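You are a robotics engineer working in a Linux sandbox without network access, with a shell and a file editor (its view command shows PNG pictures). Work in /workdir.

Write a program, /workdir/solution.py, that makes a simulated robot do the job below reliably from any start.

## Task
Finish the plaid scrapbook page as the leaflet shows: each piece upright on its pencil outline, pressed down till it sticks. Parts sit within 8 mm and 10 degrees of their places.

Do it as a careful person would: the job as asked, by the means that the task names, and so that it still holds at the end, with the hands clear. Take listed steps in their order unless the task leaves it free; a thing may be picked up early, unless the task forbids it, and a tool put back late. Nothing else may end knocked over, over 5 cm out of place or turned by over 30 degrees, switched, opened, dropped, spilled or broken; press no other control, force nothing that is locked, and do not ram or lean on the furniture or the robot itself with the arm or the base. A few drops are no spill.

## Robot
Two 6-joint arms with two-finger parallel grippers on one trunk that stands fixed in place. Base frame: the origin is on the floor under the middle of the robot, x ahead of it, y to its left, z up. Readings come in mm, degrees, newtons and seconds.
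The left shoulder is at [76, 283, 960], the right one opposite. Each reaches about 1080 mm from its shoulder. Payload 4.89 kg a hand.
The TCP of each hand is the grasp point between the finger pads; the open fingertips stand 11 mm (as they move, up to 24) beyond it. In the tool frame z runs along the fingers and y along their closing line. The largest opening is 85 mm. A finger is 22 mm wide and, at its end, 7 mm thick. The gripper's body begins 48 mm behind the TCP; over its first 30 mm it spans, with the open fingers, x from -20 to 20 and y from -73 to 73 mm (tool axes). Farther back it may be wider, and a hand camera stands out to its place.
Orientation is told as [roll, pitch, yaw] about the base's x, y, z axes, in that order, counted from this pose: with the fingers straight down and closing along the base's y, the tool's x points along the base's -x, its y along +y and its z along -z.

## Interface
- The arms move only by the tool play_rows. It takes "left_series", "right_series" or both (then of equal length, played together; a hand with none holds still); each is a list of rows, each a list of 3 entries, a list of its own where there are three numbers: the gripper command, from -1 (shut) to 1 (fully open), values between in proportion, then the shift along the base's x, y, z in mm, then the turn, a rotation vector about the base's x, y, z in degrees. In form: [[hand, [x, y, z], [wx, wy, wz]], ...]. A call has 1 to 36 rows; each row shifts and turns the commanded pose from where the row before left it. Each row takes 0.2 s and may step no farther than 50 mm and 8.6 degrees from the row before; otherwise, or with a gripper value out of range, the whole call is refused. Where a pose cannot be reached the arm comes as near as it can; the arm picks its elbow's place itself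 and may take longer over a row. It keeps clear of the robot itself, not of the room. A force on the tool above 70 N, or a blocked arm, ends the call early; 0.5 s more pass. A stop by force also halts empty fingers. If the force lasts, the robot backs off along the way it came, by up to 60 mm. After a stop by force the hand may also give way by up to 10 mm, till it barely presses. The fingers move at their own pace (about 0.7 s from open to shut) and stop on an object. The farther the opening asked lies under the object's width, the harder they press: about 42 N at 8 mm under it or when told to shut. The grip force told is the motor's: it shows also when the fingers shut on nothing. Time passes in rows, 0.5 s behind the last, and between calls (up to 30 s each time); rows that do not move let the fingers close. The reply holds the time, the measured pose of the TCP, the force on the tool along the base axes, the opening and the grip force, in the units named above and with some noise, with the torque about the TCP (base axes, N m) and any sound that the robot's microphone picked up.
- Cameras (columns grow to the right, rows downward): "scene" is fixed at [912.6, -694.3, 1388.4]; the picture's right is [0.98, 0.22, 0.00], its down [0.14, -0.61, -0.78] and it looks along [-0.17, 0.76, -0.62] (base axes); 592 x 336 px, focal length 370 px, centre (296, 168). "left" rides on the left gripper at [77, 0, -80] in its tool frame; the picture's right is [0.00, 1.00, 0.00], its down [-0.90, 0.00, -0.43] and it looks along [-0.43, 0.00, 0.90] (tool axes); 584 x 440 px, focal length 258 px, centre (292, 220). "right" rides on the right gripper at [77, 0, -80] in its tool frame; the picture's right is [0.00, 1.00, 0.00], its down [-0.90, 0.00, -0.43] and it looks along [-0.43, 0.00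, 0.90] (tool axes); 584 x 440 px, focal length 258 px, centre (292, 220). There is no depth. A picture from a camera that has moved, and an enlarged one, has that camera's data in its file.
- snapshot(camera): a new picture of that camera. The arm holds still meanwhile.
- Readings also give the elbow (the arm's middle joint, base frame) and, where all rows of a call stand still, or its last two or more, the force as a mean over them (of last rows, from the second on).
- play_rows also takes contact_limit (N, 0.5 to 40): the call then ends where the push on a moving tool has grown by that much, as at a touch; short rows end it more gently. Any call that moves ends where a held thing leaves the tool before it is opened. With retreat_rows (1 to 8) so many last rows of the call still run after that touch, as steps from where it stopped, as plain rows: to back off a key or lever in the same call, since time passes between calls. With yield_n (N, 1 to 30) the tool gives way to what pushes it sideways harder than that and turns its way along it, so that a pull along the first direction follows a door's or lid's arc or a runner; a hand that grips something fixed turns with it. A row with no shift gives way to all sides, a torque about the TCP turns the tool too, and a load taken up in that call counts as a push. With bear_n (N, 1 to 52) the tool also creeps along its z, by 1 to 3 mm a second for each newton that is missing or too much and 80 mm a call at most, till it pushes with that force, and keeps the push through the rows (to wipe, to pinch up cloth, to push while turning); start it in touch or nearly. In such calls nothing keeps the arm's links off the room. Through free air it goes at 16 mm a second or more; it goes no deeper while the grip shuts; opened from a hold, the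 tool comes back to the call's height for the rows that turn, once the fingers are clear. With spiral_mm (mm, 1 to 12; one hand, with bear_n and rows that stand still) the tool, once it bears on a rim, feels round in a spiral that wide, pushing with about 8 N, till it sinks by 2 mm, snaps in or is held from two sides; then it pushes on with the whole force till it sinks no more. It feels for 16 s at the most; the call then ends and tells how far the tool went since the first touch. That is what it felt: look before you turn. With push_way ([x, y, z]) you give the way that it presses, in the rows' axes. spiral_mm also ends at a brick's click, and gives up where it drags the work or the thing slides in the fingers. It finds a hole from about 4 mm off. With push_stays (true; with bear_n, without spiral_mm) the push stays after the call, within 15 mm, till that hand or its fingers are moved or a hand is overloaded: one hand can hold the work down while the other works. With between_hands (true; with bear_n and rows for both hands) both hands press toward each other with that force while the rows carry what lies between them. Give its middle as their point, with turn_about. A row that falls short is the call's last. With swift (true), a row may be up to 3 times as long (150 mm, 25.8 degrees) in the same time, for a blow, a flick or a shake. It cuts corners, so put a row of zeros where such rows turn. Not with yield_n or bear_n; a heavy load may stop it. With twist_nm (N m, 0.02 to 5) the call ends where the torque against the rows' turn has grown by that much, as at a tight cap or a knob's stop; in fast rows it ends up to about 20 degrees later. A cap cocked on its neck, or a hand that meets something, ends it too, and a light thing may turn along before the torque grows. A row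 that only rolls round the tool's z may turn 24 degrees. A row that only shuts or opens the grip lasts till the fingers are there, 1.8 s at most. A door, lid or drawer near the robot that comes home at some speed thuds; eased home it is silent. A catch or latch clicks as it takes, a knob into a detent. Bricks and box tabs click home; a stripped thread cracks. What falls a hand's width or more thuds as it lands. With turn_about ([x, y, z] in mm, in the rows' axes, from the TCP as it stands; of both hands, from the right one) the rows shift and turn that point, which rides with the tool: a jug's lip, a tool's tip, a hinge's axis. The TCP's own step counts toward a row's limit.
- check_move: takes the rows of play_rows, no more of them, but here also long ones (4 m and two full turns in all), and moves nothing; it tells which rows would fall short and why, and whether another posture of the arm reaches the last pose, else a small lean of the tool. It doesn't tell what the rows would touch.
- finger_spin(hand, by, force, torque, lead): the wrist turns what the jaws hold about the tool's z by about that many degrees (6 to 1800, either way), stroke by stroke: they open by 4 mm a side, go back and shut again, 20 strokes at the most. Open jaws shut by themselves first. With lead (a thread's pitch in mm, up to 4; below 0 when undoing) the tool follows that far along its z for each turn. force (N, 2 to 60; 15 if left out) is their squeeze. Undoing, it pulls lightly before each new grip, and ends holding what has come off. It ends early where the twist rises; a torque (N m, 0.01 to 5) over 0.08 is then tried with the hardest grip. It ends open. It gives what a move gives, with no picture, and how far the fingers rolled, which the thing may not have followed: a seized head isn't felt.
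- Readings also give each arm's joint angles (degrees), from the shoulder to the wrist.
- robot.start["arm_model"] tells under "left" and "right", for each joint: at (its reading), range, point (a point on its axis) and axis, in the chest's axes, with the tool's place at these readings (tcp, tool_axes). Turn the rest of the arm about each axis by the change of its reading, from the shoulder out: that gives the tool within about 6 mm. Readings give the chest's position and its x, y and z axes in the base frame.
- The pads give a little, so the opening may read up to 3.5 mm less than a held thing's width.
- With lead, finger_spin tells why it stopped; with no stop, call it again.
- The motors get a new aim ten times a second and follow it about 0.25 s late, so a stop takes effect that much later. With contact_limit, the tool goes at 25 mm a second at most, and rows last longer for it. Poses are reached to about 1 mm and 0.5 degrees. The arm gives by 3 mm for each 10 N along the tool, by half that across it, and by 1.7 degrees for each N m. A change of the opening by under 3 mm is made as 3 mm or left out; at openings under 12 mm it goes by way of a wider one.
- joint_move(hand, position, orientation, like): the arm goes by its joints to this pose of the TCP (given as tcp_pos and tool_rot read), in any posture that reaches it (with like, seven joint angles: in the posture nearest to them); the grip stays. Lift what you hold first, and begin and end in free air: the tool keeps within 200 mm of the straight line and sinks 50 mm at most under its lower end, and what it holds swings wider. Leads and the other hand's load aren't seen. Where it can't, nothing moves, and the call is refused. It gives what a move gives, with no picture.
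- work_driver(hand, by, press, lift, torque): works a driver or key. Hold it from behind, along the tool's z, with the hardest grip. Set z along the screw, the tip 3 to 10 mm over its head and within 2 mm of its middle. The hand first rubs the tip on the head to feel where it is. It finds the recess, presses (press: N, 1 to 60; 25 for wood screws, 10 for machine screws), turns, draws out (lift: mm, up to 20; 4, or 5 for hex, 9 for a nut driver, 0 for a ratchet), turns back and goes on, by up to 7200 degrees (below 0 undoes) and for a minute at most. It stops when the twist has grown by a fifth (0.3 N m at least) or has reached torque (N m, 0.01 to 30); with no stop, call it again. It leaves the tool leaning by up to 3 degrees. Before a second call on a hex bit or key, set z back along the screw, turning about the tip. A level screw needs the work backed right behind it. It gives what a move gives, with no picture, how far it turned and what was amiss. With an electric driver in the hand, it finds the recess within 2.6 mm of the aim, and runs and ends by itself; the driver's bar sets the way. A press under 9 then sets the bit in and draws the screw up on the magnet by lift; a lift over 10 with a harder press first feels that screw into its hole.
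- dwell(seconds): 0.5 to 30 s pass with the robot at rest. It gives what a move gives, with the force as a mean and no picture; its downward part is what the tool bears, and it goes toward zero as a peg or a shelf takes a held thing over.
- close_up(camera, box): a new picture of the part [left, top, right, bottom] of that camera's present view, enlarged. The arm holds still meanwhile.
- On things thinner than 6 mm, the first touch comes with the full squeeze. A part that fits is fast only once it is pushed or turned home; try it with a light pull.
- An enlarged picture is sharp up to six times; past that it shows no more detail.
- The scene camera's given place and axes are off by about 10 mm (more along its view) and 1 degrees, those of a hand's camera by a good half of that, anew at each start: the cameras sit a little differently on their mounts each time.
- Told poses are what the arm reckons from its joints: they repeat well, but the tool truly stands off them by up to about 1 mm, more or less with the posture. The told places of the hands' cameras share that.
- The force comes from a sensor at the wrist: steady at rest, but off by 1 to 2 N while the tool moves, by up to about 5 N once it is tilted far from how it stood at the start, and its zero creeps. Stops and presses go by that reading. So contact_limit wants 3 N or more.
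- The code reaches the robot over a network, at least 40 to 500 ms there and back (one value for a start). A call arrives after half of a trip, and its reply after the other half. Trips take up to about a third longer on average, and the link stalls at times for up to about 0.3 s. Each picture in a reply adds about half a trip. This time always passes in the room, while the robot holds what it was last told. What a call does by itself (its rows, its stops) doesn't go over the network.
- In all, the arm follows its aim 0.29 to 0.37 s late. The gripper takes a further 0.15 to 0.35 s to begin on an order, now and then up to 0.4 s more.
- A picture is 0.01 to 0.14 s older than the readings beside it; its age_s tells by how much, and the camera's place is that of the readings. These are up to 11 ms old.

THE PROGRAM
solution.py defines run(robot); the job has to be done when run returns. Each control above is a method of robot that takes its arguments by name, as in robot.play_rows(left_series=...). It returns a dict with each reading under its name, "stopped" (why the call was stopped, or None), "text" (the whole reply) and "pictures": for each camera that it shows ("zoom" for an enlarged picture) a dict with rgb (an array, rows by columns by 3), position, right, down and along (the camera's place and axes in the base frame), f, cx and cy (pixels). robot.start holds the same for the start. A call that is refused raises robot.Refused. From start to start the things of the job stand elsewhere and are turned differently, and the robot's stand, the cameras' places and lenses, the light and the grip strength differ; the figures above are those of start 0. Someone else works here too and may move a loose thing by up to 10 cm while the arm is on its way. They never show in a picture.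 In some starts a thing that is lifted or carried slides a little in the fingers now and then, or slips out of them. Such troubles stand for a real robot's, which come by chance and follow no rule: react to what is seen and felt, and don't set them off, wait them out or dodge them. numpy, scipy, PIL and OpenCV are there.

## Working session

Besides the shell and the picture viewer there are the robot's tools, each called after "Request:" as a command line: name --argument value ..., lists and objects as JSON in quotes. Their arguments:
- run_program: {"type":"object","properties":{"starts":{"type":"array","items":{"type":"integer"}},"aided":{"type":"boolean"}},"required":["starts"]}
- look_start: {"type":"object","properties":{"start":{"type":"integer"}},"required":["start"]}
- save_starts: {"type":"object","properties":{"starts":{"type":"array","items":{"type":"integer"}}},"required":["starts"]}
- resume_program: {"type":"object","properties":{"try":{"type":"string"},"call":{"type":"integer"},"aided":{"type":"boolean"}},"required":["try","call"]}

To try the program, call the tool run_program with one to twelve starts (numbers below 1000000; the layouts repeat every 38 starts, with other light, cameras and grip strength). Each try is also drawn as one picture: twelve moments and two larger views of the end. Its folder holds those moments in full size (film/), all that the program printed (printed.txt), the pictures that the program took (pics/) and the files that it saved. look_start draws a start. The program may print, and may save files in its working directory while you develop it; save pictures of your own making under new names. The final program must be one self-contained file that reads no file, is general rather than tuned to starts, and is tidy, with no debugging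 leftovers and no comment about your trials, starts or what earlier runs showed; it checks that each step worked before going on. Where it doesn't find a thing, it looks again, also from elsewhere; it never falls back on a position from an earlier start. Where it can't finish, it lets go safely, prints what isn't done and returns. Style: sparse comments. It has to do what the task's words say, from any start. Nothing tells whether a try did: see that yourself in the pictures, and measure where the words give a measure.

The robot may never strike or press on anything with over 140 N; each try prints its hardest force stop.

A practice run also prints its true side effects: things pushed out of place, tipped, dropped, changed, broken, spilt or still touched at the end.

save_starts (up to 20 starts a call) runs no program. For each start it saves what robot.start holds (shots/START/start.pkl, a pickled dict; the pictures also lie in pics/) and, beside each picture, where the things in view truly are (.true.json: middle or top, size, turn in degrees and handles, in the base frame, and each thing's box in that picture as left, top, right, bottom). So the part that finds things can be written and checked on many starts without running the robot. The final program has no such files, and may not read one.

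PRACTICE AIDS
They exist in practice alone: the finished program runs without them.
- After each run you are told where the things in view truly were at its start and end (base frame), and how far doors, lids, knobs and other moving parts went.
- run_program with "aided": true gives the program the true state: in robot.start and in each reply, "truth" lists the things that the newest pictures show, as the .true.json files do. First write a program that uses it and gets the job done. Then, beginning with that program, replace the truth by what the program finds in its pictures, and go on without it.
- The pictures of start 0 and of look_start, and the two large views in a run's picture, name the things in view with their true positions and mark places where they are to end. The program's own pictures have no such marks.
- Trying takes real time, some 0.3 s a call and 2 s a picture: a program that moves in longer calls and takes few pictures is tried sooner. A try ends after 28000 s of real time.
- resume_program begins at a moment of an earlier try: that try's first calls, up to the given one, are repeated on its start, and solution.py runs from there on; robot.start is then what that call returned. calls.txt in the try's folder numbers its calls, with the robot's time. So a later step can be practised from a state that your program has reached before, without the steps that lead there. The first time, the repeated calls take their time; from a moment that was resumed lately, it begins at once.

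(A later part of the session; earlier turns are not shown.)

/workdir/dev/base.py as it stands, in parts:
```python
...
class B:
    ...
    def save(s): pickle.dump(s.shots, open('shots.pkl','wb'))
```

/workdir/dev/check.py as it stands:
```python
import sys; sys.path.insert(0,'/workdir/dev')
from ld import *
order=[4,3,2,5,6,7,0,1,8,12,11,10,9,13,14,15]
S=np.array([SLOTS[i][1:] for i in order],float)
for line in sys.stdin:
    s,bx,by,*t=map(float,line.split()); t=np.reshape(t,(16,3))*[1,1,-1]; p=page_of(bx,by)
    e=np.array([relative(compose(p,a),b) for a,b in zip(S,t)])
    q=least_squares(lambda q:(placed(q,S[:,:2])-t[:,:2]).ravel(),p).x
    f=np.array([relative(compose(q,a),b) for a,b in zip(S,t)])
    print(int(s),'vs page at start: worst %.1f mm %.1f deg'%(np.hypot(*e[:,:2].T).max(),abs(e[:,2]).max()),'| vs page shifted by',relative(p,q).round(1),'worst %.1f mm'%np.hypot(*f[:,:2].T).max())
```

Request:
run_program --starts '[800,801,802,803,804,805,806,807,808,809,810,811]'

```text
start 800: the program ran to its end; ended at 734 s after 349 calls; force stops 0; side effects: none; picture: runs/078_start800/film.png
truly, at the start (base frame, mm): chipboard bauble middle [566.0, 360.0, 755.0], turned -45.0 degrees; striped ornament middle [492.0, 286.0, 755.0], turned -45.0 degrees; chipboard bell middle [417.0, 212.0, 755.0], turned -45.0 degrees; chipboard bow middle [611.0, 307.0, 755.0], turned -45.0 degrees; chipboard bow middle [541.0, 237.0, 755.0], turned -45.0 degrees; chipboard bow middle [470.0, 166.0, 755.0], turned -45.0 degrees; matted snapshot middle [474.0, 410.0, 755.0], turned -45.0 degrees; matted snapshot middle [371.0, 308.0, 755.0], turned -45.0 degrees; title banner middle [972.0, -39.0, 755.0], turned -45.0 degrees; letter j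 tile middle [933.0, -127.0, 755.0], turned -45.0 degrees; letter u tile middle [841.0, -35.0, 755.0], turned -45.0 degrees; letter l tile middle [979.0, -173.0, 755.0], turned -45.0 degrees; letter y tile middle [887.0, -81.0, 755.0], turned -45.0 degrees; date tag middle [788.0, -131.0, 755.0], turned -45.0 degrees; snowflake disc middle [856.0, -198.0, 755.0], turned -45.0 degrees; snowflake disc middle [904.0, -246.0, 755.0], turned -45.0 degrees
truly, at the end (base frame, mm): chipboard bauble middle [707.0, 86.0, 750.0], turned -45.0 degrees; striped ornament middle [697.0, 6.0, 750.0], turned -45.0 degrees; chipboard bell middle [773.0, 15.0, 750.0], turned -45.0 degrees; chipboard bow middle [743.0, 123.0, 750.0], turned -45.0 degrees; chipboard bow middle [734.0, 44.0, 750.0], turned -44.0 degrees; chipboard bow middle [806.0, 47.0, 750.0], turned -45.0 degrees; matted snapshot middle [668.0, 238.0, 750.0], turned -40.0 degrees; matted snapshot middle [711.0, 183.0, 750.0], turned -49.0 degrees; title banner middle [637.0, 156.0, 750.0], turned -45.0 degrees; letter j tile middle [565.0, 162.0, 750.0], turned -45.0 degrees; letter u tile middle [592.0, 137.0, 750.0], turned -45.0 degrees; letter l tile middle [618.0, 110.0, 750.0], turned -45.0 degrees; letter y tile middle [645.0, 84.0, 750.0], turned -45.0 degrees; date tag middle [549.0, 83.0, 750.0], turned -42.0 degrees; snowflake disc middle [612.0, 6.0, 750.0], turned -46.0 degrees; snowflake disc middle [688.0, -68.0, 750.0], turned -45.0 degrees
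bauble: it slipped out of the fingers
All pieces are pressed down on their outlines.

start 801: the program ran to its end; ended at 610 s after 321 calls; force stops 0; side effects: none; picture: runs/078_start801/film.png
truly, at the start (base frame, mm): chipboard bauble middle [566.0, 290.0, 755.0], turned -45.0 degrees; striped ornament middle [492.0, 216.0, 755.0], turned -45.0 degrees; chipboard bell middle [417.0, 141.0, 755.0], turned -45.0 degrees; chipboard bow middle [611.0, 237.0, 755.0], turned -45.0 degrees; chipboard bow middle [541.0, 166.0, 755.0], turned -45.0 degrees; chipboard bow middle [470.0, 95.0, 755.0], turned -45.0 degrees; matted snapshot middle [474.0, 339.0, 755.0], turned -45.0 degrees; matted snapshot middle [371.0, 237.0, 755.0], turned -45.0 degrees; title banner middle [972.0, -110.0, 755.0], turned -45.0 degrees; letter j tile middle [933.0, -198.0, 755.0], turned -45.0 degrees; letter u tile middle [841.0, -106.0, 755.0], turned -45.0 degrees; letter l tile middle [979.0, -244.0, 755.0], turned -45.0 degrees; letter y tile middle [887.0, -152.0, 755.0], turned -45.0 degrees; date tag middle [788.0, -202.0, 755.0], turned -45.0 degrees; snowflake disc middle [856.0, -269.0, 755.0], turned -45.0 degrees; snowflake disc middle [904.0, -317.0, 755.0], turned -45.0 degrees
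truly, at the end (base frame, mm): chipboard bauble middle [702.0, 15.0, 750.0], turned -45.0 degrees; striped ornament middle [694.0, -66.0, 750.0], turned -45.0 degrees; chipboard bell middle [770.0, -57.0, 751.0], turned -45.0 degrees; chipboard bow middle [738.0, 50.0, 750.0], turned -44.0 degrees; chipboard bow middle [730.0, -28.0, 750.0], turned -44.0 degrees; chipboard bow middle [802.0, -23.0, 750.0], turned -44.0 degrees; matted snapshot middle [662.0, 167.0, 750.0], turned -39.0 degrees; matted snapshot middle [707.0, 112.0, 750.0], turned -49.0 degrees; title banner middle [632.0, 84.0, 750.0], turned -44.0 degrees; letter j tile middle [562.0, 89.0, 750.0], turned -44.0 degrees; letter u tile middle [588.0, 63.0, 750.0], turned -45.0 degrees; letter l tile middle [613.0, 38.0, 750.0], turned -45.0 degrees; letter y tile middle [641.0, 12.0, 750.0], turned -45.0 degrees; date tag middle [545.0, 10.0, 750.0], turned -42.0 degrees; snowflake disc middle [609.0, -66.0, 750.0], turned -45.0 degrees; snowflake disc middle [685.0, -140.0, 750.0], turned -44.0 degrees
All pieces are pressed down on their outlines.

start 802: the program ran to its end; ended at 713 s after 334 calls; force stops 0; side effects: none; picture: runs/078_start802/film.png
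truly, at the start (base frame, mm): chipboard bauble middle [566.0, 290.0, 755.0], turned -45.0 degrees; striped ornament middle [492.0, 216.0, 755.0], turned -45.0 degrees; chipboard bell middle [417.0, 141.0, 755.0], turned -45.0 degrees; chipboard bow middle [611.0, 237.0, 755.0], turned -45.0 degrees; chipboard bow middle [541.0, 166.0, 755.0], turned -45.0 degrees; chipboard bow middle [470.0, 95.0, 755.0], turned -45.0 degrees; matted snapshot middle [474.0, 339.0, 755.0], turned -45.0 degrees; matted snapshot middle [371.0, 237.0, 755.0], turned -45.0 degrees; title banner middle [972.0, -110.0, 755.0], turned -45.0 degrees; letter j tile middle [933.0, -198.0, 755.0], turned -45.0 degrees; letter u tile middle [841.0, -106.0, 755.0], turned -45.0 degrees; letter l tile middle [979.0, -244.0, 755.0], turned -45.0 degrees; letter y tile middle [887.0, -152.0, 755.0], turned -45.0 degrees; date tag middle [788.0, -202.0, 755.0], turned -45.0 degrees; snowflake disc middle [856.0, -269.0, 755.0], turned -45.0 degrees; snowflake disc middle [904.0, -317.0, 755.0], turned -45.0 degrees
truly, at the end (base frame, mm): chipboard bauble middle [706.0, 14.0, 750.0], turned -45.0 degrees; striped ornament middle [700.0, -64.0, 751.0], turned -46.0 degrees; chipboard bell middle [772.0, -58.0, 751.0], turned -45.0 degrees; chipboard bow middle [742.0, 50.0, 750.0], turned -45.0 degrees; chipboard bow middle [733.0, -29.0, 750.0], turned -46.0 degrees; chipboard bow middle [806.0, -24.0, 750.0], turned -46.0 degrees; matted snapshot middle [668.0, 167.0, 750.0], turned -40.0 degrees; matted snapshot middle [711.0, 111.0, 750.0], turned -49.0 degrees; title banner middle [637.0, 84.0, 750.0], turned -45.0 degrees; letter j tile middle [566.0, 89.0, 750.0], turned -46.0 degrees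; letter u tile middle [592.0, 64.0, 750.0], turned -46.0 degrees; letter l tile middle [618.0, 38.0, 750.0], turned -45.0 degrees; letter y tile middle [644.0, 11.0, 750.0], turned -45.0 degrees; date tag middle [548.0, 12.0, 750.0], turned -42.0 degrees; snowflake disc middle [612.0, -66.0, 750.0], turned -46.0 degrees; snowflake disc middle [686.0, -140.0, 750.0], turned -46.0 degrees
letter Y: it slipped out of the fingers
All pieces are pressed down on their outlines.

start 803: the program ran to its end; ended at 720 s after 321 calls; force stops 0; side effects: none; picture: runs/078_start803/film.png
truly, at the start (base frame, mm): chipboard bauble middle [601.0, 254.0, 755.0], turned -45.0 degrees; striped ornament middle [527.0, 180.0, 755.0], turned -45.0 degrees; chipboard bell middle [453.0, 106.0, 755.0], turned -45.0 degrees; chipboard bow middle [647.0, 201.0, 755.0], turned -45.0 degrees; chipboard bow middle [576.0, 131.0, 755.0], turned -45.0 degrees; chipboard bow middle [505.0, 60.0, 755.0], turned -45.0 degrees; matted snapshot middle [509.0, 304.0, 755.0], turned -45.0 degrees; matted snapshot middle [407.0, 202.0, 755.0], turned -45.0 degrees; title banner middle [1008.0, -145.0, 755.0], turned -45.0 degrees; letter j tile middle [969.0, -233.0, 755.0], turned -45.0 degrees; letter u tile middle [877.0, -141.0, 755.0], turned -45.0 degrees; letter l tile middle [1015.0, -279.0, 755.0], turned -45.0 degrees; letter y tile middle [923.0, -187.0, 755.0], turned -45.0 degrees; date tag middle [824.0, -237.0, 755.0], turned -45.0 degrees; snowflake disc middle [891.0, -304.0, 755.0], turned -45.0 degrees; snowflake disc middle [939.0, -352.0, 755.0], turned -45.0 degrees
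truly, at the end (base frame, mm): chipboard bauble middle [741.0, -20.0, 751.0], turned -44.0 degrees; striped ornament middle [731.0, -100.0, 751.0], turned -45.0 degrees; chipboard bell middle [807.0, -92.0, 750.0], turned -45.0 degrees; chipboard bow middle [777.0, 16.0, 751.0], turned -45.0 degrees; chipboard bow middle [768.0, -64.0, 750.0], turned -45.0 degrees; chipboard bow middle [840.0, -59.0, 750.0], turned -45.0 degrees; matted snapshot middle [702.0, 132.0, 750.0], turned -40.0 degrees; matted snapshot middle [746.0, 77.0, 750.0], turned -49.0 degrees; title banner middle [671.0, 50.0, 750.0], turned -45.0 degrees; letter j tile middle [600.0, 55.0, 750.0], turned -45.0 degrees; letter u tile middle [626.0, 28.0, 751.0], turned -45.0 degrees; letter l tile middle [653.0, 3.0, 750.0], turned -45.0 degrees; letter y tile middle [678.0, -23.0, 750.0], turned -45.0 degrees; date tag middle [582.0, -23.0, 750.0], turned -42.0 degrees; snowflake disc middle [647.0, -99.0, 750.0], turned -45.0 degrees; snowflake disc middle [721.0, -175.0, 750.0], turned -45.0 degrees
All pieces are pressed down on their outlines.

start 804: the program ran to its end; ended at 677 s after 346 calls; force stops 0; side effects: none; picture: runs/078_start804/film.png
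truly, at the start (base frame, mm): chipboard bauble middle [601.0, 254.0, 755.0], turned -45.0 degrees; striped ornament middle [527.0, 180.0, 755.0], turned -45.0 degrees; chipboard bell middle [453.0, 106.0, 755.0], turned -45.0 degrees; chipboard bow middle [647.0, 201.0, 755.0], turned -45.0 degrees; chipboard bow middle [576.0, 131.0, 755.0], turned -45.0 degrees; chipboard bow middle [505.0, 60.0, 755.0], turned -45.0 degrees; matted snapshot middle [509.0, 304.0, 755.0], turned -45.0 degrees; matted snapshot middle [407.0, 202.0, 755.0], turned -45.0 degrees; title banner middle [1008.0, -145.0, 755.0], turned -45.0 degrees; letter j tile middle [969.0, -233.0, 755.0], turned -45.0 degrees; letter u tile middle [877.0, -141.0, 755.0], turned -45.0 degrees; letter l tile middle [1015.0, -279.0, 755.0], turned -45.0 degrees; letter y tile middle [923.0, -187.0, 755.0], turned -45.0 degrees; date tag middle [824.0, -237.0, 755.0], turned -45.0 degrees; snowflake disc middle [891.0, -304.0, 755.0], turned -45.0 degrees; snowflake disc middle [939.0, -352.0, 755.0], turned -45.0 degrees
truly, at the end (base frame, mm): chipboard bauble middle [740.0, -20.0, 751.0], turned -45.0 degrees; striped ornament middle [730.0, -99.0, 750.0], turned -45.0 degrees; chipboard bell middle [806.0, -92.0, 750.0], turned -46.0 degrees; chipboard bow middle [775.0, 16.0, 750.0], turned -45.0 degrees; chipboard bow middle [767.0, -63.0, 750.0], turned -45.0 degrees; chipboard bow middle [838.0, -59.0, 750.0], turned -45.0 degrees; matted snapshot middle [701.0, 132.0, 750.0], turned -40.0 degrees; matted snapshot middle [744.0, 76.0, 750.0], turned -49.0 degrees; title banner middle [669.0, 50.0, 750.0], turned -45.0 degrees; letter j tile middle [598.0, 55.0, 750.0], turned -45.0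 degrees; letter u tile middle [624.0, 29.0, 750.0], turned -46.0 degrees; letter l tile middle [652.0, 3.0, 750.0], turned -45.0 degrees; letter y tile middle [677.0, -22.0, 750.0], turned -44.0 degrees; date tag middle [581.0, -23.0, 751.0], turned -42.0 degrees; snowflake disc middle [645.0, -100.0, 750.0], turned -45.0 degrees; snowflake disc middle [720.0, -175.0, 750.0], turned -45.0 degrees
letter U: it slipped out of the fingers
All pieces are pressed down on their outlines.

start 805: the program ran to its end; ended at 678 s after 323 calls; force stops 0; side effects: none; picture: runs/078_start805/film.png
truly, at the start (base frame, mm): chipboard bauble middle [601.0, 113.0, 755.0], turned -45.0 degrees; striped ornament middle [527.0, 39.0, 755.0], turned -45.0 degrees; chipboard bell middle [453.0, -35.0, 755.0], turned -45.0 degrees; chipboard bow middle [647.0, 60.0, 755.0], turned -45.0 degrees; chipboard bow middle [576.0, -11.0, 755.0], turned -45.0 degrees; chipboard bow middle [505.0, -81.0, 755.0], turned -45.0 degrees; matted snapshot middle [509.0, 163.0, 755.0], turned -45.0 degrees; matted snapshot middle [407.0, 60.0, 755.0], turned -45.0 degrees; title banner middle [1008.0, -286.0, 755.0], turned -45.0 degrees; letter j tile middle [969.0, -375.0, 755.0], turned -45.0 degrees; letter u tile middle [877.0, -283.0, 755.0], turned -45.0 degrees; letter l tile middle [1015.0, -421.0, 755.0], turned -45.0 degrees; letter y tile middle [923.0, -329.0, 755.0], turned -45.0 degrees; date tag middle [824.0, -378.0, 755.0], turned -45.0 degrees; snowflake disc middle [891.0, -445.0, 755.0], turned -45.0 degrees; snowflake disc middle [939.0, -494.0, 755.0], turned -45.0 degrees
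truly, at the end (base frame, mm): chipboard bauble middle [741.0, -162.0, 750.0], turned -45.0 degrees; striped ornament middle [731.0, -242.0, 751.0], turned -45.0 degrees; chipboard bell middle [807.0, -234.0, 751.0], turned -45.0 degrees; chipboard bow middle [840.0, -201.0, 751.0], turned -45.0 degrees; chipboard bow middle [776.0, -126.0, 750.0], turned -45.0 degrees; chipboard bow middle [768.0, -205.0, 750.0], turned -44.0 degrees; matted snapshot middle [702.0, -9.0, 750.0], turned -40.0 degrees; matted snapshot middle [746.0, -65.0, 750.0], turned -49.0 degrees; title banner middle [670.0, -92.0, 751.0], turned -45.0 degrees; letter j tile middle [600.0, -87.0, 750.0], turned -45.0 degrees; letter u tile middle [626.0, -113.0, 750.0], turned -45.0 degrees; letter l tile middle [652.0, -139.0, 750.0], turned -46.0 degrees; letter y tile middle [678.0, -165.0, 750.0], turned -45.0 degrees; date tag middle [583.0, -165.0, 750.0], turned -42.0 degrees; snowflake disc middle [647.0, -241.0, 750.0], turned -45.0 degrees; snowflake disc middle [721.0, -316.0, 750.0], turned -45.0 degrees
All pieces are pressed down on their outlines.

start 806: the program ran to its end; ended at 738 s after 325 calls; force stops 0; side effects: none; picture: runs/078_start806/film.png
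truly, at the start (base frame, mm): chipboard bauble middle [601.0, 325.0, 755.0], turned -45.0 degrees; striped ornament middle [527.0, 251.0, 755.0], turned -45.0 degrees; chipboard bell middle [453.0, 177.0, 755.0], turned -45.0 degrees; chipboard bow middle [647.0, 272.0, 755.0], turned -45.0 degrees; chipboard bow middle [576.0, 201.0, 755.0], turned -45.0 degrees; chipboard bow middle [505.0, 131.0, 755.0], turned -45.0 degrees; matted snapshot middle [509.0, 375.0, 755.0], turned -45.0 degrees; matted snapshot middle [407.0, 272.0, 755.0], turned -45.0 degrees; title banner middle [1008.0, -74.0, 755.0], turned -45.0 degrees; letter j tile middle [969.0, -163.0, 755.0], turned -45.0 degrees; letter u tile middle [877.0, -71.0, 755.0], turned -45.0 degrees; letter l tile middle [1015.0, -209.0, 755.0], turned -45.0 degrees; letter y tile middle [923.0, -117.0, 755.0], turned -45.0 degrees; date tag middle [824.0, -166.0, 755.0], turned -45.0 degrees; snowflake disc middle [891.0, -233.0, 755.0], turned -45.0 degrees; snowflake disc middle [939.0, -281.0, 755.0], turned -45.0 degrees
truly, at the end (base frame, mm): chipboard bauble middle [740.0, 50.0, 750.0], turned -45.0 degrees; striped ornament middle [732.0, -30.0, 750.0], turned -45.0 degrees; chipboard bell middle [808.0, -22.0, 750.0], turned -45.0 degrees; chipboard bow middle [777.0, 86.0, 750.0], turned -45.0 degrees; chipboard bow middle [768.0, 7.0, 750.0], turned -46.0 degrees; chipboard bow middle [840.0, 11.0, 751.0], turned -45.0 degrees; matted snapshot middle [701.0, 201.0, 750.0], turned -40.0 degrees; matted snapshot middle [745.0, 147.0, 750.0], turned -49.0 degrees; title banner middle [672.0, 120.0, 750.0], turned -45.0 degrees; letter j tile middle [599.0, 126.0, 751.0], turned -45.0 degrees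; letter u tile middle [626.0, 98.0, 750.0], turned -45.0 degrees; letter l tile middle [652.0, 73.0, 750.0], turned -45.0 degrees; letter y tile middle [678.0, 47.0, 750.0], turned -44.0 degrees; date tag middle [582.0, 47.0, 750.0], turned -42.0 degrees; snowflake disc middle [647.0, -30.0, 750.0], turned -45.0 degrees; snowflake disc middle [720.0, -105.0, 750.0], turned -45.0 degrees
All pieces are pressed down on their outlines.

start 807: the program ran to its end; ended at 688 s after 323 calls; force stops 0; side effects: none; picture: runs/078_start807/film.png
truly, at the start (base frame, mm): chipboard bauble middle [566.0, 290.0, 755.0], turned -45.0 degrees; striped ornament middle [492.0, 216.0, 755.0], turned -45.0 degrees; chipboard bell middle [417.0, 141.0, 755.0], turned -45.0 degrees; chipboard bow middle [611.0, 237.0, 755.0], turned -45.0 degrees; chipboard bow middle [541.0, 166.0, 755.0], turned -45.0 degrees; chipboard bow middle [470.0, 95.0, 755.0], turned -45.0 degrees; matted snapshot middle [474.0, 339.0, 755.0], turned -45.0 degrees; matted snapshot middle [371.0, 237.0, 755.0], turned -45.0 degrees; title banner middle [972.0, -110.0, 755.0], turned -45.0 degrees; letter j tile middle [933.0, -198.0, 755.0], turned -45.0 degrees; letter u tile middle [841.0, -106.0, 755.0], turned -45.0 degrees; letter l tile middle [979.0, -244.0, 755.0], turned -45.0 degrees; letter y tile middle [887.0, -152.0, 755.0], turned -45.0 degrees; date tag middle [788.0, -202.0, 755.0], turned -45.0 degrees; snowflake disc middle [856.0, -269.0, 755.0], turned -45.0 degrees; snowflake disc middle [904.0, -317.0, 755.0], turned -45.0 degrees
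truly, at the end (base frame, mm): chipboard bauble middle [706.0, 15.0, 751.0], turned -44.0 degrees; striped ornament middle [696.0, -65.0, 750.0], turned -45.0 degrees; chipboard bell middle [772.0, -57.0, 750.0], turned -45.0 degrees; chipboard bow middle [741.0, 51.0, 751.0], turned -45.0 degrees; chipboard bow middle [734.0, -29.0, 750.0], turned -44.0 degrees; chipboard bow middle [805.0, -23.0, 750.0], turned -45.0 degrees; matted snapshot middle [665.0, 167.0, 750.0], turned -40.0 degrees; matted snapshot middle [710.0, 112.0, 750.0], turned -49.0 degrees; title banner middle [635.0, 85.0, 751.0], turned -45.0 degrees; letter j tile middle [564.0, 90.0, 750.0], turned -45.0 degrees; letter u tile middle [590.0, 64.0, 750.0], turned -44.0 degrees; letter l tile middle [617.0, 38.0, 750.0], turned -45.0 degrees; letter y tile middle [642.0, 13.0, 750.0], turned -45.0 degrees; date tag middle [547.0, 11.0, 750.0], turned -42.0 degrees; snowflake disc middle [611.0, -65.0, 750.0], turned -44.0 degrees; snowflake disc middle [686.0, -140.0, 750.0], turned -45.0 degrees
All pieces are pressed down on their outlines.

start 808: the program ran to its end; ended at 661 s after 321 calls; force stops 0; side effects: none; picture: runs/078_start808/film.png
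truly, at the start (base frame, mm): chipboard bauble middle [601.0, 254.0, 755.0], turned -45.0 degrees; striped ornament middle [527.0, 180.0, 755.0], turned -45.0 degrees; chipboard bell middle [453.0, 106.0, 755.0], turned -45.0 degrees; chipboard bow middle [647.0, 201.0, 755.0], turned -45.0 degrees; chipboard bow middle [576.0, 131.0, 755.0], turned -45.0 degrees; chipboard bow middle [505.0, 60.0, 755.0], turned -45.0 degrees; matted snapshot middle [509.0, 304.0, 755.0], turned -45.0 degrees; matted snapshot middle [407.0, 202.0, 755.0], turned -45.0 degrees; title banner middle [1008.0, -145.0, 755.0], turned -45.0 degrees; letter j tile middle [969.0, -233.0, 755.0], turned -45.0 degrees; letter u tile middle [877.0, -141.0, 755.0], turned -45.0 degrees; letter l tile middle [1015.0, -279.0, 755.0], turned -45.0 degrees; letter y tile middle [923.0, -187.0, 755.0], turned -45.0 degrees; date tag middle [824.0, -237.0, 755.0], turned -45.0 degrees; snowflake disc middle [891.0, -304.0, 755.0], turned -45.0 degrees; snowflake disc middle [939.0, -352.0, 755.0], turned -45.0 degrees
truly, at the end (base frame, mm): chipboard bauble middle [741.0, -20.0, 750.0], turned -44.0 degrees; striped ornament middle [732.0, -100.0, 750.0], turned -45.0 degrees; chipboard bell middle [807.0, -93.0, 750.0], turned -45.0 degrees; chipboard bow middle [777.0, 15.0, 750.0], turned -45.0 degrees; chipboard bow middle [769.0, -63.0, 750.0], turned -44.0 degrees; chipboard bow middle [841.0, -59.0, 750.0], turned -45.0 degrees; matted snapshot middle [702.0, 131.0, 750.0], turned -40.0 degrees; matted snapshot middle [746.0, 76.0, 750.0], turned -49.0 degrees; title banner middle [671.0, 49.0, 750.0], turned -45.0 degrees; letter j tile middle [600.0, 54.0, 750.0], turned -45.0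 degrees; letter u tile middle [626.0, 28.0, 751.0], turned -45.0 degrees; letter l tile middle [652.0, 2.0, 750.0], turned -45.0 degrees; letter y tile middle [678.0, -23.0, 750.0], turned -44.0 degrees; date tag middle [583.0, -24.0, 750.0], turned -42.0 degrees; snowflake disc middle [648.0, -100.0, 750.0], turned -45.0 degrees; snowflake disc middle [722.0, -175.0, 751.0], turned -45.0 degrees
All pieces are pressed down on their outlines.

start 809: the program ran to its end; ended at 682 s after 319 calls; force stops 0; side effects: none; picture: runs/078_start809/film.png
truly, at the start (base frame, mm): chipboard bauble middle [566.0, 219.0, 755.0], turned -45.0 degrees; striped ornament middle [492.0, 145.0, 755.0], turned -45.0 degrees; chipboard bell middle [417.0, 71.0, 755.0], turned -45.0 degrees; chipboard bow middle [611.0, 166.0, 755.0], turned -45.0 degrees; chipboard bow middle [541.0, 95.0, 755.0], turned -45.0 degrees; chipboard bow middle [470.0, 25.0, 755.0], turned -45.0 degrees; matted snapshot middle [474.0, 269.0, 755.0], turned -45.0 degrees; matted snapshot middle [371.0, 166.0, 755.0], turned -45.0 degrees; title banner middle [972.0, -180.0, 755.0], turned -45.0 degrees; letter j tile middle [933.0, -269.0, 755.0], turned -45.0 degrees; letter u tile middle [841.0, -177.0, 755.0], turned -45.0 degrees; letter l tile middle [979.0, -315.0, 755.0], turned -45.0 degrees; letter y tile middle [887.0, -223.0, 755.0], turned -45.0 degrees; date tag middle [788.0, -272.0, 755.0], turned -45.0 degrees; snowflake disc middle [856.0, -339.0, 755.0], turned -45.0 degrees; snowflake disc middle [904.0, -388.0, 755.0], turned -45.0 degrees
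truly, at the end (base frame, mm): chipboard bauble middle [705.0, -56.0, 751.0], turned -45.0 degrees; striped ornament middle [700.0, -137.0, 750.0], turned -47.0 degrees; chipboard bell middle [772.0, -129.0, 750.0], turned -45.0 degrees; chipboard bow middle [741.0, -20.0, 750.0], turned -45.0 degrees; chipboard bow middle [732.0, -99.0, 750.0], turned -45.0 degrees; chipboard bow middle [804.0, -95.0, 750.0], turned -45.0 degrees; matted snapshot middle [666.0, 96.0, 750.0], turned -40.0 degrees; matted snapshot middle [710.0, 40.0, 750.0], turned -49.0 degrees; title banner middle [635.0, 13.0, 750.0], turned -45.0 degrees; letter j tile middle [564.0, 19.0, 750.0], turned -44.0 degrees; letter u tile middle [590.0, -7.0, 750.0], turned -45.0 degrees; letter l tile middle [616.0, -32.0, 750.0], turned -45.0 degrees; letter y tile middle [642.0, -59.0, 750.0], turned -44.0 degrees; date tag middle [546.0, -59.0, 750.0], turned -42.0 degrees; snowflake disc middle [611.0, -136.0, 750.0], turned -45.0 degrees; snowflake disc middle [686.0, -211.0, 750.0], turned -45.0 degrees
All pieces are pressed down on their outlines.

start 810: the program ran to its end; ended at 662 s after 320 calls; force stops 0; side effects: none; picture: runs/078_start810/film.png
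truly, at the start (base frame, mm): chipboard bauble middle [566.0, 290.0, 755.0], turned -45.0 degrees; striped ornament middle [492.0, 216.0, 755.0], turned -45.0 degrees; chipboard bell middle [417.0, 141.0, 755.0], turned -45.0 degrees; chipboard bow middle [611.0, 237.0, 755.0], turned -45.0 degrees; chipboard bow middle [541.0, 166.0, 755.0], turned -45.0 degrees; chipboard bow middle [470.0, 95.0, 755.0], turned -45.0 degrees; matted snapshot middle [474.0, 339.0, 755.0], turned -45.0 degrees; matted snapshot middle [371.0, 237.0, 755.0], turned -45.0 degrees; title banner middle [972.0, -110.0, 755.0], turned -45.0 degrees; letter j tile middle [933.0, -198.0, 755.0], turned -45.0 degrees; letter u tile middle [841.0, -106.0, 755.0], turned -45.0 degrees; letter l tile middle [979.0, -244.0, 755.0], turned -45.0 degrees; letter y tile middle [887.0, -152.0, 755.0], turned -45.0 degrees; date tag middle [788.0, -202.0, 755.0], turned -45.0 degrees; snowflake disc middle [856.0, -269.0, 755.0], turned -45.0 degrees; snowflake disc middle [904.0, -317.0, 755.0], turned -45.0 degrees
truly, at the end (base frame, mm): chipboard bauble middle [705.0, 15.0, 750.0], turned -45.0 degrees; striped ornament middle [696.0, -65.0, 750.0], turned -45.0 degrees; chipboard bell middle [772.0, -57.0, 750.0], turned -45.0 degrees; chipboard bow middle [741.0, 51.0, 750.0], turned -45.0 degrees; chipboard bow middle [732.0, -28.0, 750.0], turned -46.0 degrees; chipboard bow middle [804.0, -24.0, 750.0], turned -45.0 degrees; matted snapshot middle [666.0, 168.0, 750.0], turned -40.0 degrees; matted snapshot middle [710.0, 112.0, 750.0], turned -49.0 degrees; title banner middle [634.0, 84.0, 750.0], turned -45.0 degrees; letter j tile middle [564.0, 90.0, 750.0], turned -44.0 degrees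; letter u tile middle [591.0, 65.0, 750.0], turned -45.0 degrees; letter l tile middle [616.0, 37.0, 750.0], turned -45.0 degrees; letter y tile middle [643.0, 12.0, 750.0], turned -45.0 degrees; date tag middle [547.0, 12.0, 750.0], turned -42.0 degrees; snowflake disc middle [611.0, -64.0, 751.0], turned -45.0 degrees; snowflake disc middle [686.0, -139.0, 750.0], turned -45.0 degrees
All pieces are pressed down on their outlines.

start 811: the program ran to its end; ended at 662 s after 321 calls; force stops 0; side effects: none; picture: runs/078_start811/film.png
truly, at the start (base frame, mm): chipboard bauble middle [566.0, 219.0, 755.0], turned -45.0 degrees; striped ornament middle [492.0, 145.0, 755.0], turned -45.0 degrees; chipboard bell middle [417.0, 71.0, 755.0], turned -45.0 degrees; chipboard bow middle [611.0, 166.0, 755.0], turned -45.0 degrees; chipboard bow middle [541.0, 95.0, 755.0], turned -45.0 degrees; chipboard bow middle [470.0, 25.0, 755.0], turned -45.0 degrees; matted snapshot middle [474.0, 269.0, 755.0], turned -45.0 degrees; matted snapshot middle [371.0, 166.0, 755.0], turned -45.0 degrees; title banner middle [972.0, -180.0, 755.0], turned -45.0 degrees; letter j tile middle [933.0, -269.0, 755.0], turned -45.0 degrees; letter u tile middle [841.0, -177.0, 755.0], turned -45.0 degrees; letter l tile middle [979.0, -315.0, 755.0], turned -45.0 degrees; letter y tile middle [887.0, -223.0, 755.0], turned -45.0 degrees; date tag middle [788.0, -272.0, 755.0], turned -45.0 degrees; snowflake disc middle [856.0, -339.0, 755.0], turned -45.0 degrees; snowflake disc middle [904.0, -388.0, 755.0], turned -45.0 degrees
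truly, at the end (base frame, mm): chipboard bauble middle [701.0, -54.0, 751.0], turned -46.0 degrees; striped ornament middle [691.0, -132.0, 751.0], turned -46.0 degrees; chipboard bell middle [766.0, -127.0, 750.0], turned -46.0 degrees; chipboard bow middle [737.0, -19.0, 750.0], turned -46.0 degrees; chipboard bow middle [727.0, -97.0, 750.0], turned -45.0 degrees; chipboard bow middle [800.0, -93.0, 750.0], turned -46.0 degrees; matted snapshot middle [663.0, 99.0, 750.0], turned -40.0 degrees; matted snapshot middle [706.0, 43.0, 750.0], turned -49.0 degrees; title banner middle [631.0, 17.0, 750.0], turned -46.0 degrees; letter j tile middle [560.0, 22.0, 750.0], turned -45.0 degrees; letter u tile middle [587.0, -4.0, 750.0], turned -46.0 degrees; letter l tile middle [612.0, -30.0, 750.0], turned -46.0 degrees; letter y tile middle [638.0, -56.0, 750.0], turned -45.0 degrees; date tag middle [542.0, -55.0, 750.0], turned -43.0 degrees; snowflake disc middle [605.0, -132.0, 750.0], turned -46.0 degrees; snowflake disc middle [680.0, -209.0, 750.0], turned -46.0 degrees
All pieces are pressed down on their outlines.
```

```bash
cd /workdir && python dev/check.py <<'E'
800 972 -39 707 86 45 697 6 45 773 15 45 743 123 45 734 44 44 806 47 45 668 238 40 711 183 49 637 156 45 565 162 45 592 137 45 618 110 45 645 84 45 549 83 42 612 6 46 688 -68 45
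801 972 -110 702 15 45 694 -66 45 770 -57 45 738 50 44 730 -28 44 802 -23 44 662 167 39 707 112 49 632 84 44 562 89 44 588 63 45 613 38 45 641 12 45 545 10 42 609 -66 45 685 -140 44
802 972 -110 706 14 45 700 -64 46 772 -58 45 742 50 45 733 -29 46 806 -24 46 668 167 40 711 111 49 637 84 45 566 89 46 592 64 46 618 38 45 644 11 45 548 12 42 612 -66 46 686 -140 46
803 1008 -145 741 -20 44 731 -100 45 807 -92 45 777 16 45 768 -64 45 840 -59 45 702 132 40 746 77 49 671 50 45 600 55 45 626 28 45 653 3 45 678 -23 45 582 -23 42 647 -99 45 721 -175 45
804 1008 -145 740 -20 45 730 -99 45 806 -92 46 775 16 45 767 -63 45 838 -59 45 701 132 40 744 76 49 669 50 45 598 55 45 624 29 46 652 3 45 677 -22 44 581 -23 42 645 -100 45 720 -175 45
805 1008 -286 741 -162 45 731 -242 45 807 -234 45 776 -126 45 768 -205 44 840 -201 45 702 -9 40 746 -65 49 670 -92 45 600 -87 45 626 -113 45 652 -139 46 678 -165 45 583 -165 42 647 -241 45 721 -316 45
806 1008 -74 740 50 45 732 -30 45 808 -22 45 777 86 45 768 7 46 840 11 45 701 201 40 745 147 49 672 120 45 599 126 45 626 98 45 652 73 45 678 47 44 582 47 42 647 -30 45 720 -105 45
807 972 -110 706 15 44 696 -65 45 772 -57 45 741 51 45 734 -29 44 805 -23 45 665 167 40 710 112 49 635 85 45 564 90 45 590 64 44 617 38 45 642 13 45 547 11 42 611 -65 44 686 -140 45
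808 1008 -145 741 -20 44 732 -100 45 807 -93 45 777 15 45 769 -63 44 841 -59 45 702 131 40 746 76 49 671 49 45 600 54 45 626 28 45 652 2 45 678 -23 44 583 -24 42 648 -100 45 722 -175 45
809 972 -180 705 -56 45 700 -137 47 772 -129 45 741 -20 45 732 -99 45 804 -95 45 666 96 40 710 40 49 635 13 45 564 19 44 590 -7 45 616 -32 45 642 -59 44 546 -59 42 611 -136 45 686 -211 45
810 972 -110 705 15 45 696 -65 45 772 -57 45 741 51 45 732 -28 46 804 -24 45 666 168 40 710 112 49 634 84 45 564 90 44 591 65 45 616 37 45 643 12 45 547 12 42 611 -64 45 686 -139 45
811 972 -180 701 -54 46 691 -132 46 766 -127 46 737 -19 46 727 -97 45 800 -93 46 663 99 40 706 43 49 631 17 46 560 22 45 587 -4 46 612 -30 46 638 -56 45 542 -55 43 605 -132 46 680 -209 46
E
ls runs/078_start811 runs/078_start811/film
```

```text
800 vs page at start: worst 4.5 mm 1.0 deg | vs page shifted by [1.6 3.1 0.1] worst 1.3 mm
801 vs page at start: worst 2.5 mm 1.0 deg | vs page shifted by [-0.7 -0.4  0.5] worst 1.3 mm
802 vs page at start: worst 6.1 mm 1.0 deg | vs page shifted by [ 2.2  2.2 -0. ] worst 3.1 mm
803 vs page at start: worst 2.3 mm 1.0 deg | vs page shifted by [ 0.7  1.3 -0. ] worst 1.4 mm
804 vs page at start: worst 1.6 mm 1.0 deg | vs page shifted by [-0.4  0.4  0.1] worst 1.1 mm
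805 vs page at start: worst 2.2 mm 1.0 deg | vs page shifted by [1.1 0.7 0. ] worst 0.9 mm
806 vs page at start: worst 2.7 mm 1.0 deg | vs page shifted by [1.3 0.5 0.1] worst 1.7 mm
807 vs page at start: worst 3.9 mm 1.0 deg | vs page shifted by [0.9 1.7 0.3] worst 1.8 mm
808 vs page at start: worst 3.2 mm 1.0 deg | vs page shifted by [1.2 1.2 0.2] worst 1.5 mm
809 vs page at start: worst 6.1 mm 2.0 deg | vs page shifted by [1.7 0.8 0.2] worst 4.0 mm
810 vs page at start: worst 2.5 mm 1.0 deg | vs page shifted by [0.7 1.6 0.1] worst 1.4 mm
811 vs page at start: worst 5.5 mm 1.0 deg | vs page shifted by [-3.4 -0.5 -0.5] worst 1.6 mm
runs/078_start811:
calls.txt
film
film.png
pics
printed.txt
solution.py

runs/078_start811/film:
00_0s.png
01_27s.png
02_60s.png
03_98s.png
04_144s.png
05_188s.png
06_223s.png
07_280s.png
08_350s.png
09_436s.png
10_540s.png
11_662s.png
```

View /workdir/runs/078_start811/film.png

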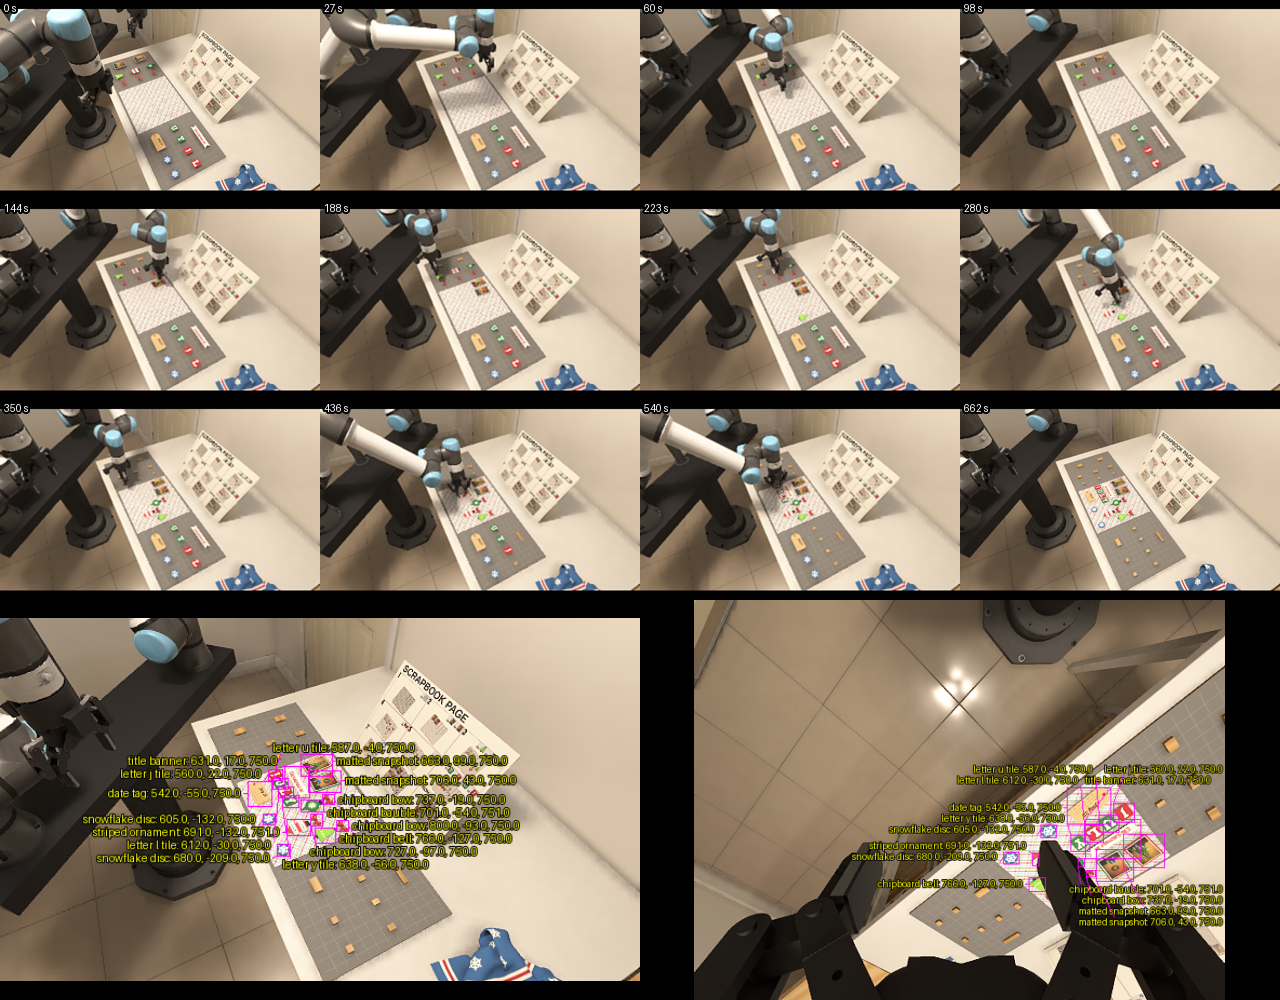

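```bash
cd /workdir && ls runs/078_start809/pics | tail -4; python - <<'E'
import glob
from PIL import Image, ImageDraw
W,H=400,340
out=Image.new('RGB',(4*W,3*H))
for i,s in enumerate(range(800,812)):
    f=sorted(p for p in glob.glob(f'runs/078_start{s}/pics/*.png'))[-1]
    im=Image.open(f).convert('RGB').crop((142,10,442,265)).resize((W,H),Image.LANCZOS)
    ImageDraw.Draw(im).text((4,4),f'{s} '+f.split('/')[-1],fill=(255,255,0))
    out.paste(im,(i%4*W,i//4*H))
out.save('pics/final12.png')
E
cmp solution.py runs/078_start809/solution.py && echo same
```

```text
358_right.json
358_right.png
360_right.json
360_right.png
same
```

View /workdir/pics/final12.png

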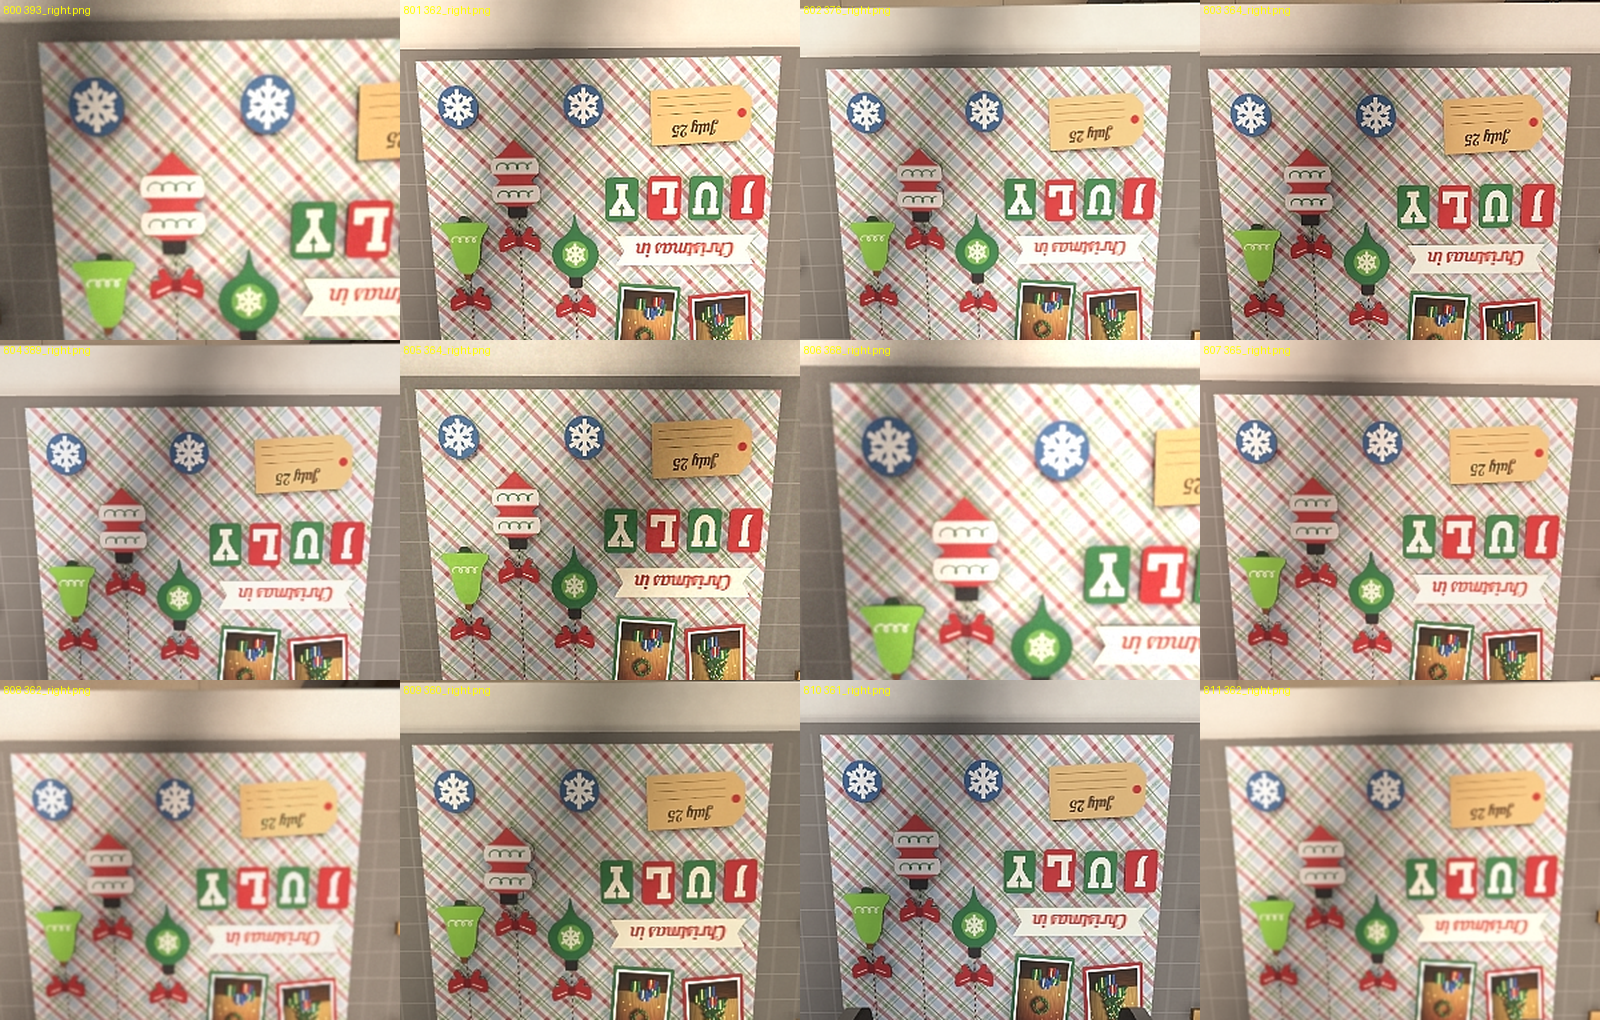

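```bash
cd /workdir && cat dev/looks.py; ls runs/078_start809/pics | grep png | tr '\n' ' '; echo; sed -n 60,190p runs/078_start809/calls.txt | cut -c1-200
```

```text
import sys, cv2, numpy as np, glob
d=sys.argv[1]; nums=sys.argv[2:]
files=[f for f in sorted(glob.glob(f'/workdir/runs/{d}/pics/*.png'), key=lambda f:int(f.split('/')[-1].split('_')[0])) if '/000_' not in f]
ims=[]
for n in nums:
    f=files[int(n)-1]
    im=cv2.imread(f); im=cv2.resize(im,(584,440)); cv2.putText(im,f'look {n} '+f.split('/')[-1],(5,20),0,.6,(0,255,255),2); ims.append(im)
while len(ims)%3: ims.append(ims[0]*0)
cv2.imwrite('/workdir/pics/tile.png',np.vstack([np.hstack(ims[i:i+3]) for i in range(0,len(ims),3)]))
000_left.png 000_right.png 000_scene.png 003_right.png 006_right.png 009_right.png 011_right.png 014_right.png 016_right.png 019_right.png 021_right.png 029_left.png 032_left.png 034_left.png 037_left.png 039_left.png 042_left.png 044_left.png 051_left.png 055_right.png 059_left.png 065_left.png 071_left.png 077_left.png 080_left.png 086_left.png 091_left.png 097_left.png 100_left.png 106_left.png 111_left.png 117_left.png 119_left.png 125_left.png 131_left.png 137_left.png 139_left.png 145_left.png 150_left.png 156_left.png 158_left.png 164_left.png 169_left.png 175_left.png 177_left.png 182_left.png 187_left.png 192_left.png 196_right.png 201_right.png 207_right.png 212_right.png 214_right.png 220_right.png 225_right.png 231_right.png 233_right.png 238_right.png 244_right.png 249_right.png 251_right.png 257_right.png 262_right.png 268_right.png 270_right.png 275_right.png 280_right.png 286_right.png 288_right.png 293_right.png 299_right.png 304_right.png 306_right.png 312_right.png 317_right.png 322_right.png 324_right.png 330_right.png 335_right.png 340_right.png 342_right.png 348_right.png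 353_right.png 358_right.png 360_right.png 
60 154.4 s play_rows
61 154.7 s snapshot
62 158.1 s play_rows
63 158.3 s snapshot
64 160.7 s play_rows
65 162.7 s play_rows
66 164.6 s play_rows
67 170.3 s play_rows
68 170.7 s snapshot
69 172.7 s play_rows
70 174.6 s play_rows
71 176.4 s play_rows
72 178.5 s play_rows
73 178.8 s snapshot
74 181.4 s play_rows
75 183.7 s play_rows
76 185.8 s play_rows
77 188.6 s play_rows
78 188.8 s snapshot
79 192.3 s play_rows
80 192.6 s snapshot
81 194.7 s play_rows
82 196.6 s play_rows
83 198.6 s play_rows
84 204.6 s play_rows
85 204.9 s snapshot
86 206.7 s play_rows
87 208.6 s play_rows
88 210.3 s play_rows
89 212.5 s play_rows
90 212.8 s snapshot
91 215.2 s play_rows
92 217.6 s play_rows
93 219.8 s play_rows
94 222.5 s play_rows
95 222.9 s snapshot
96 226.7 s play_rows
97 226.9 s snapshot
98 229.1 s play_rows
99 231.1 s play_rows
100 233.0 s play_rows
101 238.4 s play_rows
102 238.8 s snapshot
103 240.6 s play_rows
104 242.3 s play_rows
105 243.7 s play_rows
106 245.8 s play_rows
107 246.2 s snapshot
108 248.6 s play_rows
109 251.0 s play_rows
110 253.2 s play_rows
111 256.0 s play_rows
112 256.3 s snapshot
113 260.0 s play_rows
114 260.3 s snapshot
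115 262.4 s play_rows
116 264.5 s play_rows
117 266.9 s play_rows
118 273.1 s play_rows
119 273.4 s snapshot
120 275.2 s play_rows
121 277.2 s play_rows
122 278.8 s play_rows
123 280.9 s play_rows
124 281.2 s snapshot
125 283.6 s play_rows
126 285.8 s play_rows
127 288.0 s play_rows
128 290.8 s play_rows
129 291.1 s snapshot
130 294.4 s play_rows
131 294.7 s snapshot
132 296.7 s play_rows
133 298.7 s play_rows
134 301.1 s play_rows
135 306.4 s play_rows
136 306.6 s snapshot
137 308.4 s play_rows
138 310.5 s play_rows
139 312.5 s play_rows
140 314.6 s play_rows
141 315.0 s snapshot
142 317.4 s play_rows
143 319.5 s play_rows
144 321.7 s play_rows
145 324.4 s play_rows
146 324.7 s snapshot
147 327.6 s play_rows
148 327.9 s snapshot
149 330.2 s play_rows
150 332.1 s play_rows
151 333.9 s play_rows
152 339.0 s play_rows
153 339.3 s snapshot
154 341.1 s play_rows
155 342.9 s play_rows
156 345.0 s play_rows
157 345.3 s snapshot
158 347.7 s play_rows
159 350.1 s play_rows
160 352.3 s play_rows
161 355.0 s play_rows
162 355.3 s snapshot
163 359.5 s play_rows
164 363.0 s play_rows
165 363.3 s snapshot
166 365.5 s play_rows
167 367.7 s play_rows
168 369.5 s play_rows
169 375.7 s play_rows
170 375.9 s snapshot
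171 377.7 s play_rows
172 379.8 s play_rows
173 381.6 s play_rows
174 383.7 s play_rows
175 384.0 s snapshot
176 386.5 s play_rows
177 388.8 s play_rows
178 390.9 s play_rows
179 393.7 s play_rows
180 394.0 s snapshot
181 398.3 s play_rows
182 398.6 s snapshot
183 400.9 s play_rows
184 403.1 s play_rows
185 404.9 s play_rows
186 410.7 s play_rows
187 410.9 s snapshot
188 412.8 s play_rows
189 414.8 s play_rows
190 416.3 s play_rows
```

```bash
cd /workdir && python - <<'E'
import cv2, numpy as np
names="125 131 137 139 150 156 158 169 175".split()
ims=[]
for n in names:
    im=cv2.imread(f'runs/078_start809/pics/{n}_left.png'); cv2.putText(im,n,(5,20),0,.6,(0,255,255),2); ims.append(im)
cv2.imwrite('pics/tile.png',np.vstack([np.hstack(ims[i:i+3]) for i in range(0,9,3)]))
E
cat runs/078_start809/pics/137_left.json
```

```text
{"position": [611.5, -179.7, 940.8], "right": [-0.6822, 0.7153, -0.151], "down": [0.5547, 0.6409, 0.5306], "along": [0.4763, 0.2783, -0.8341], "f": 257.8, "cx": 292.0, "cy": 220.0, "age_s": 0.024}
```

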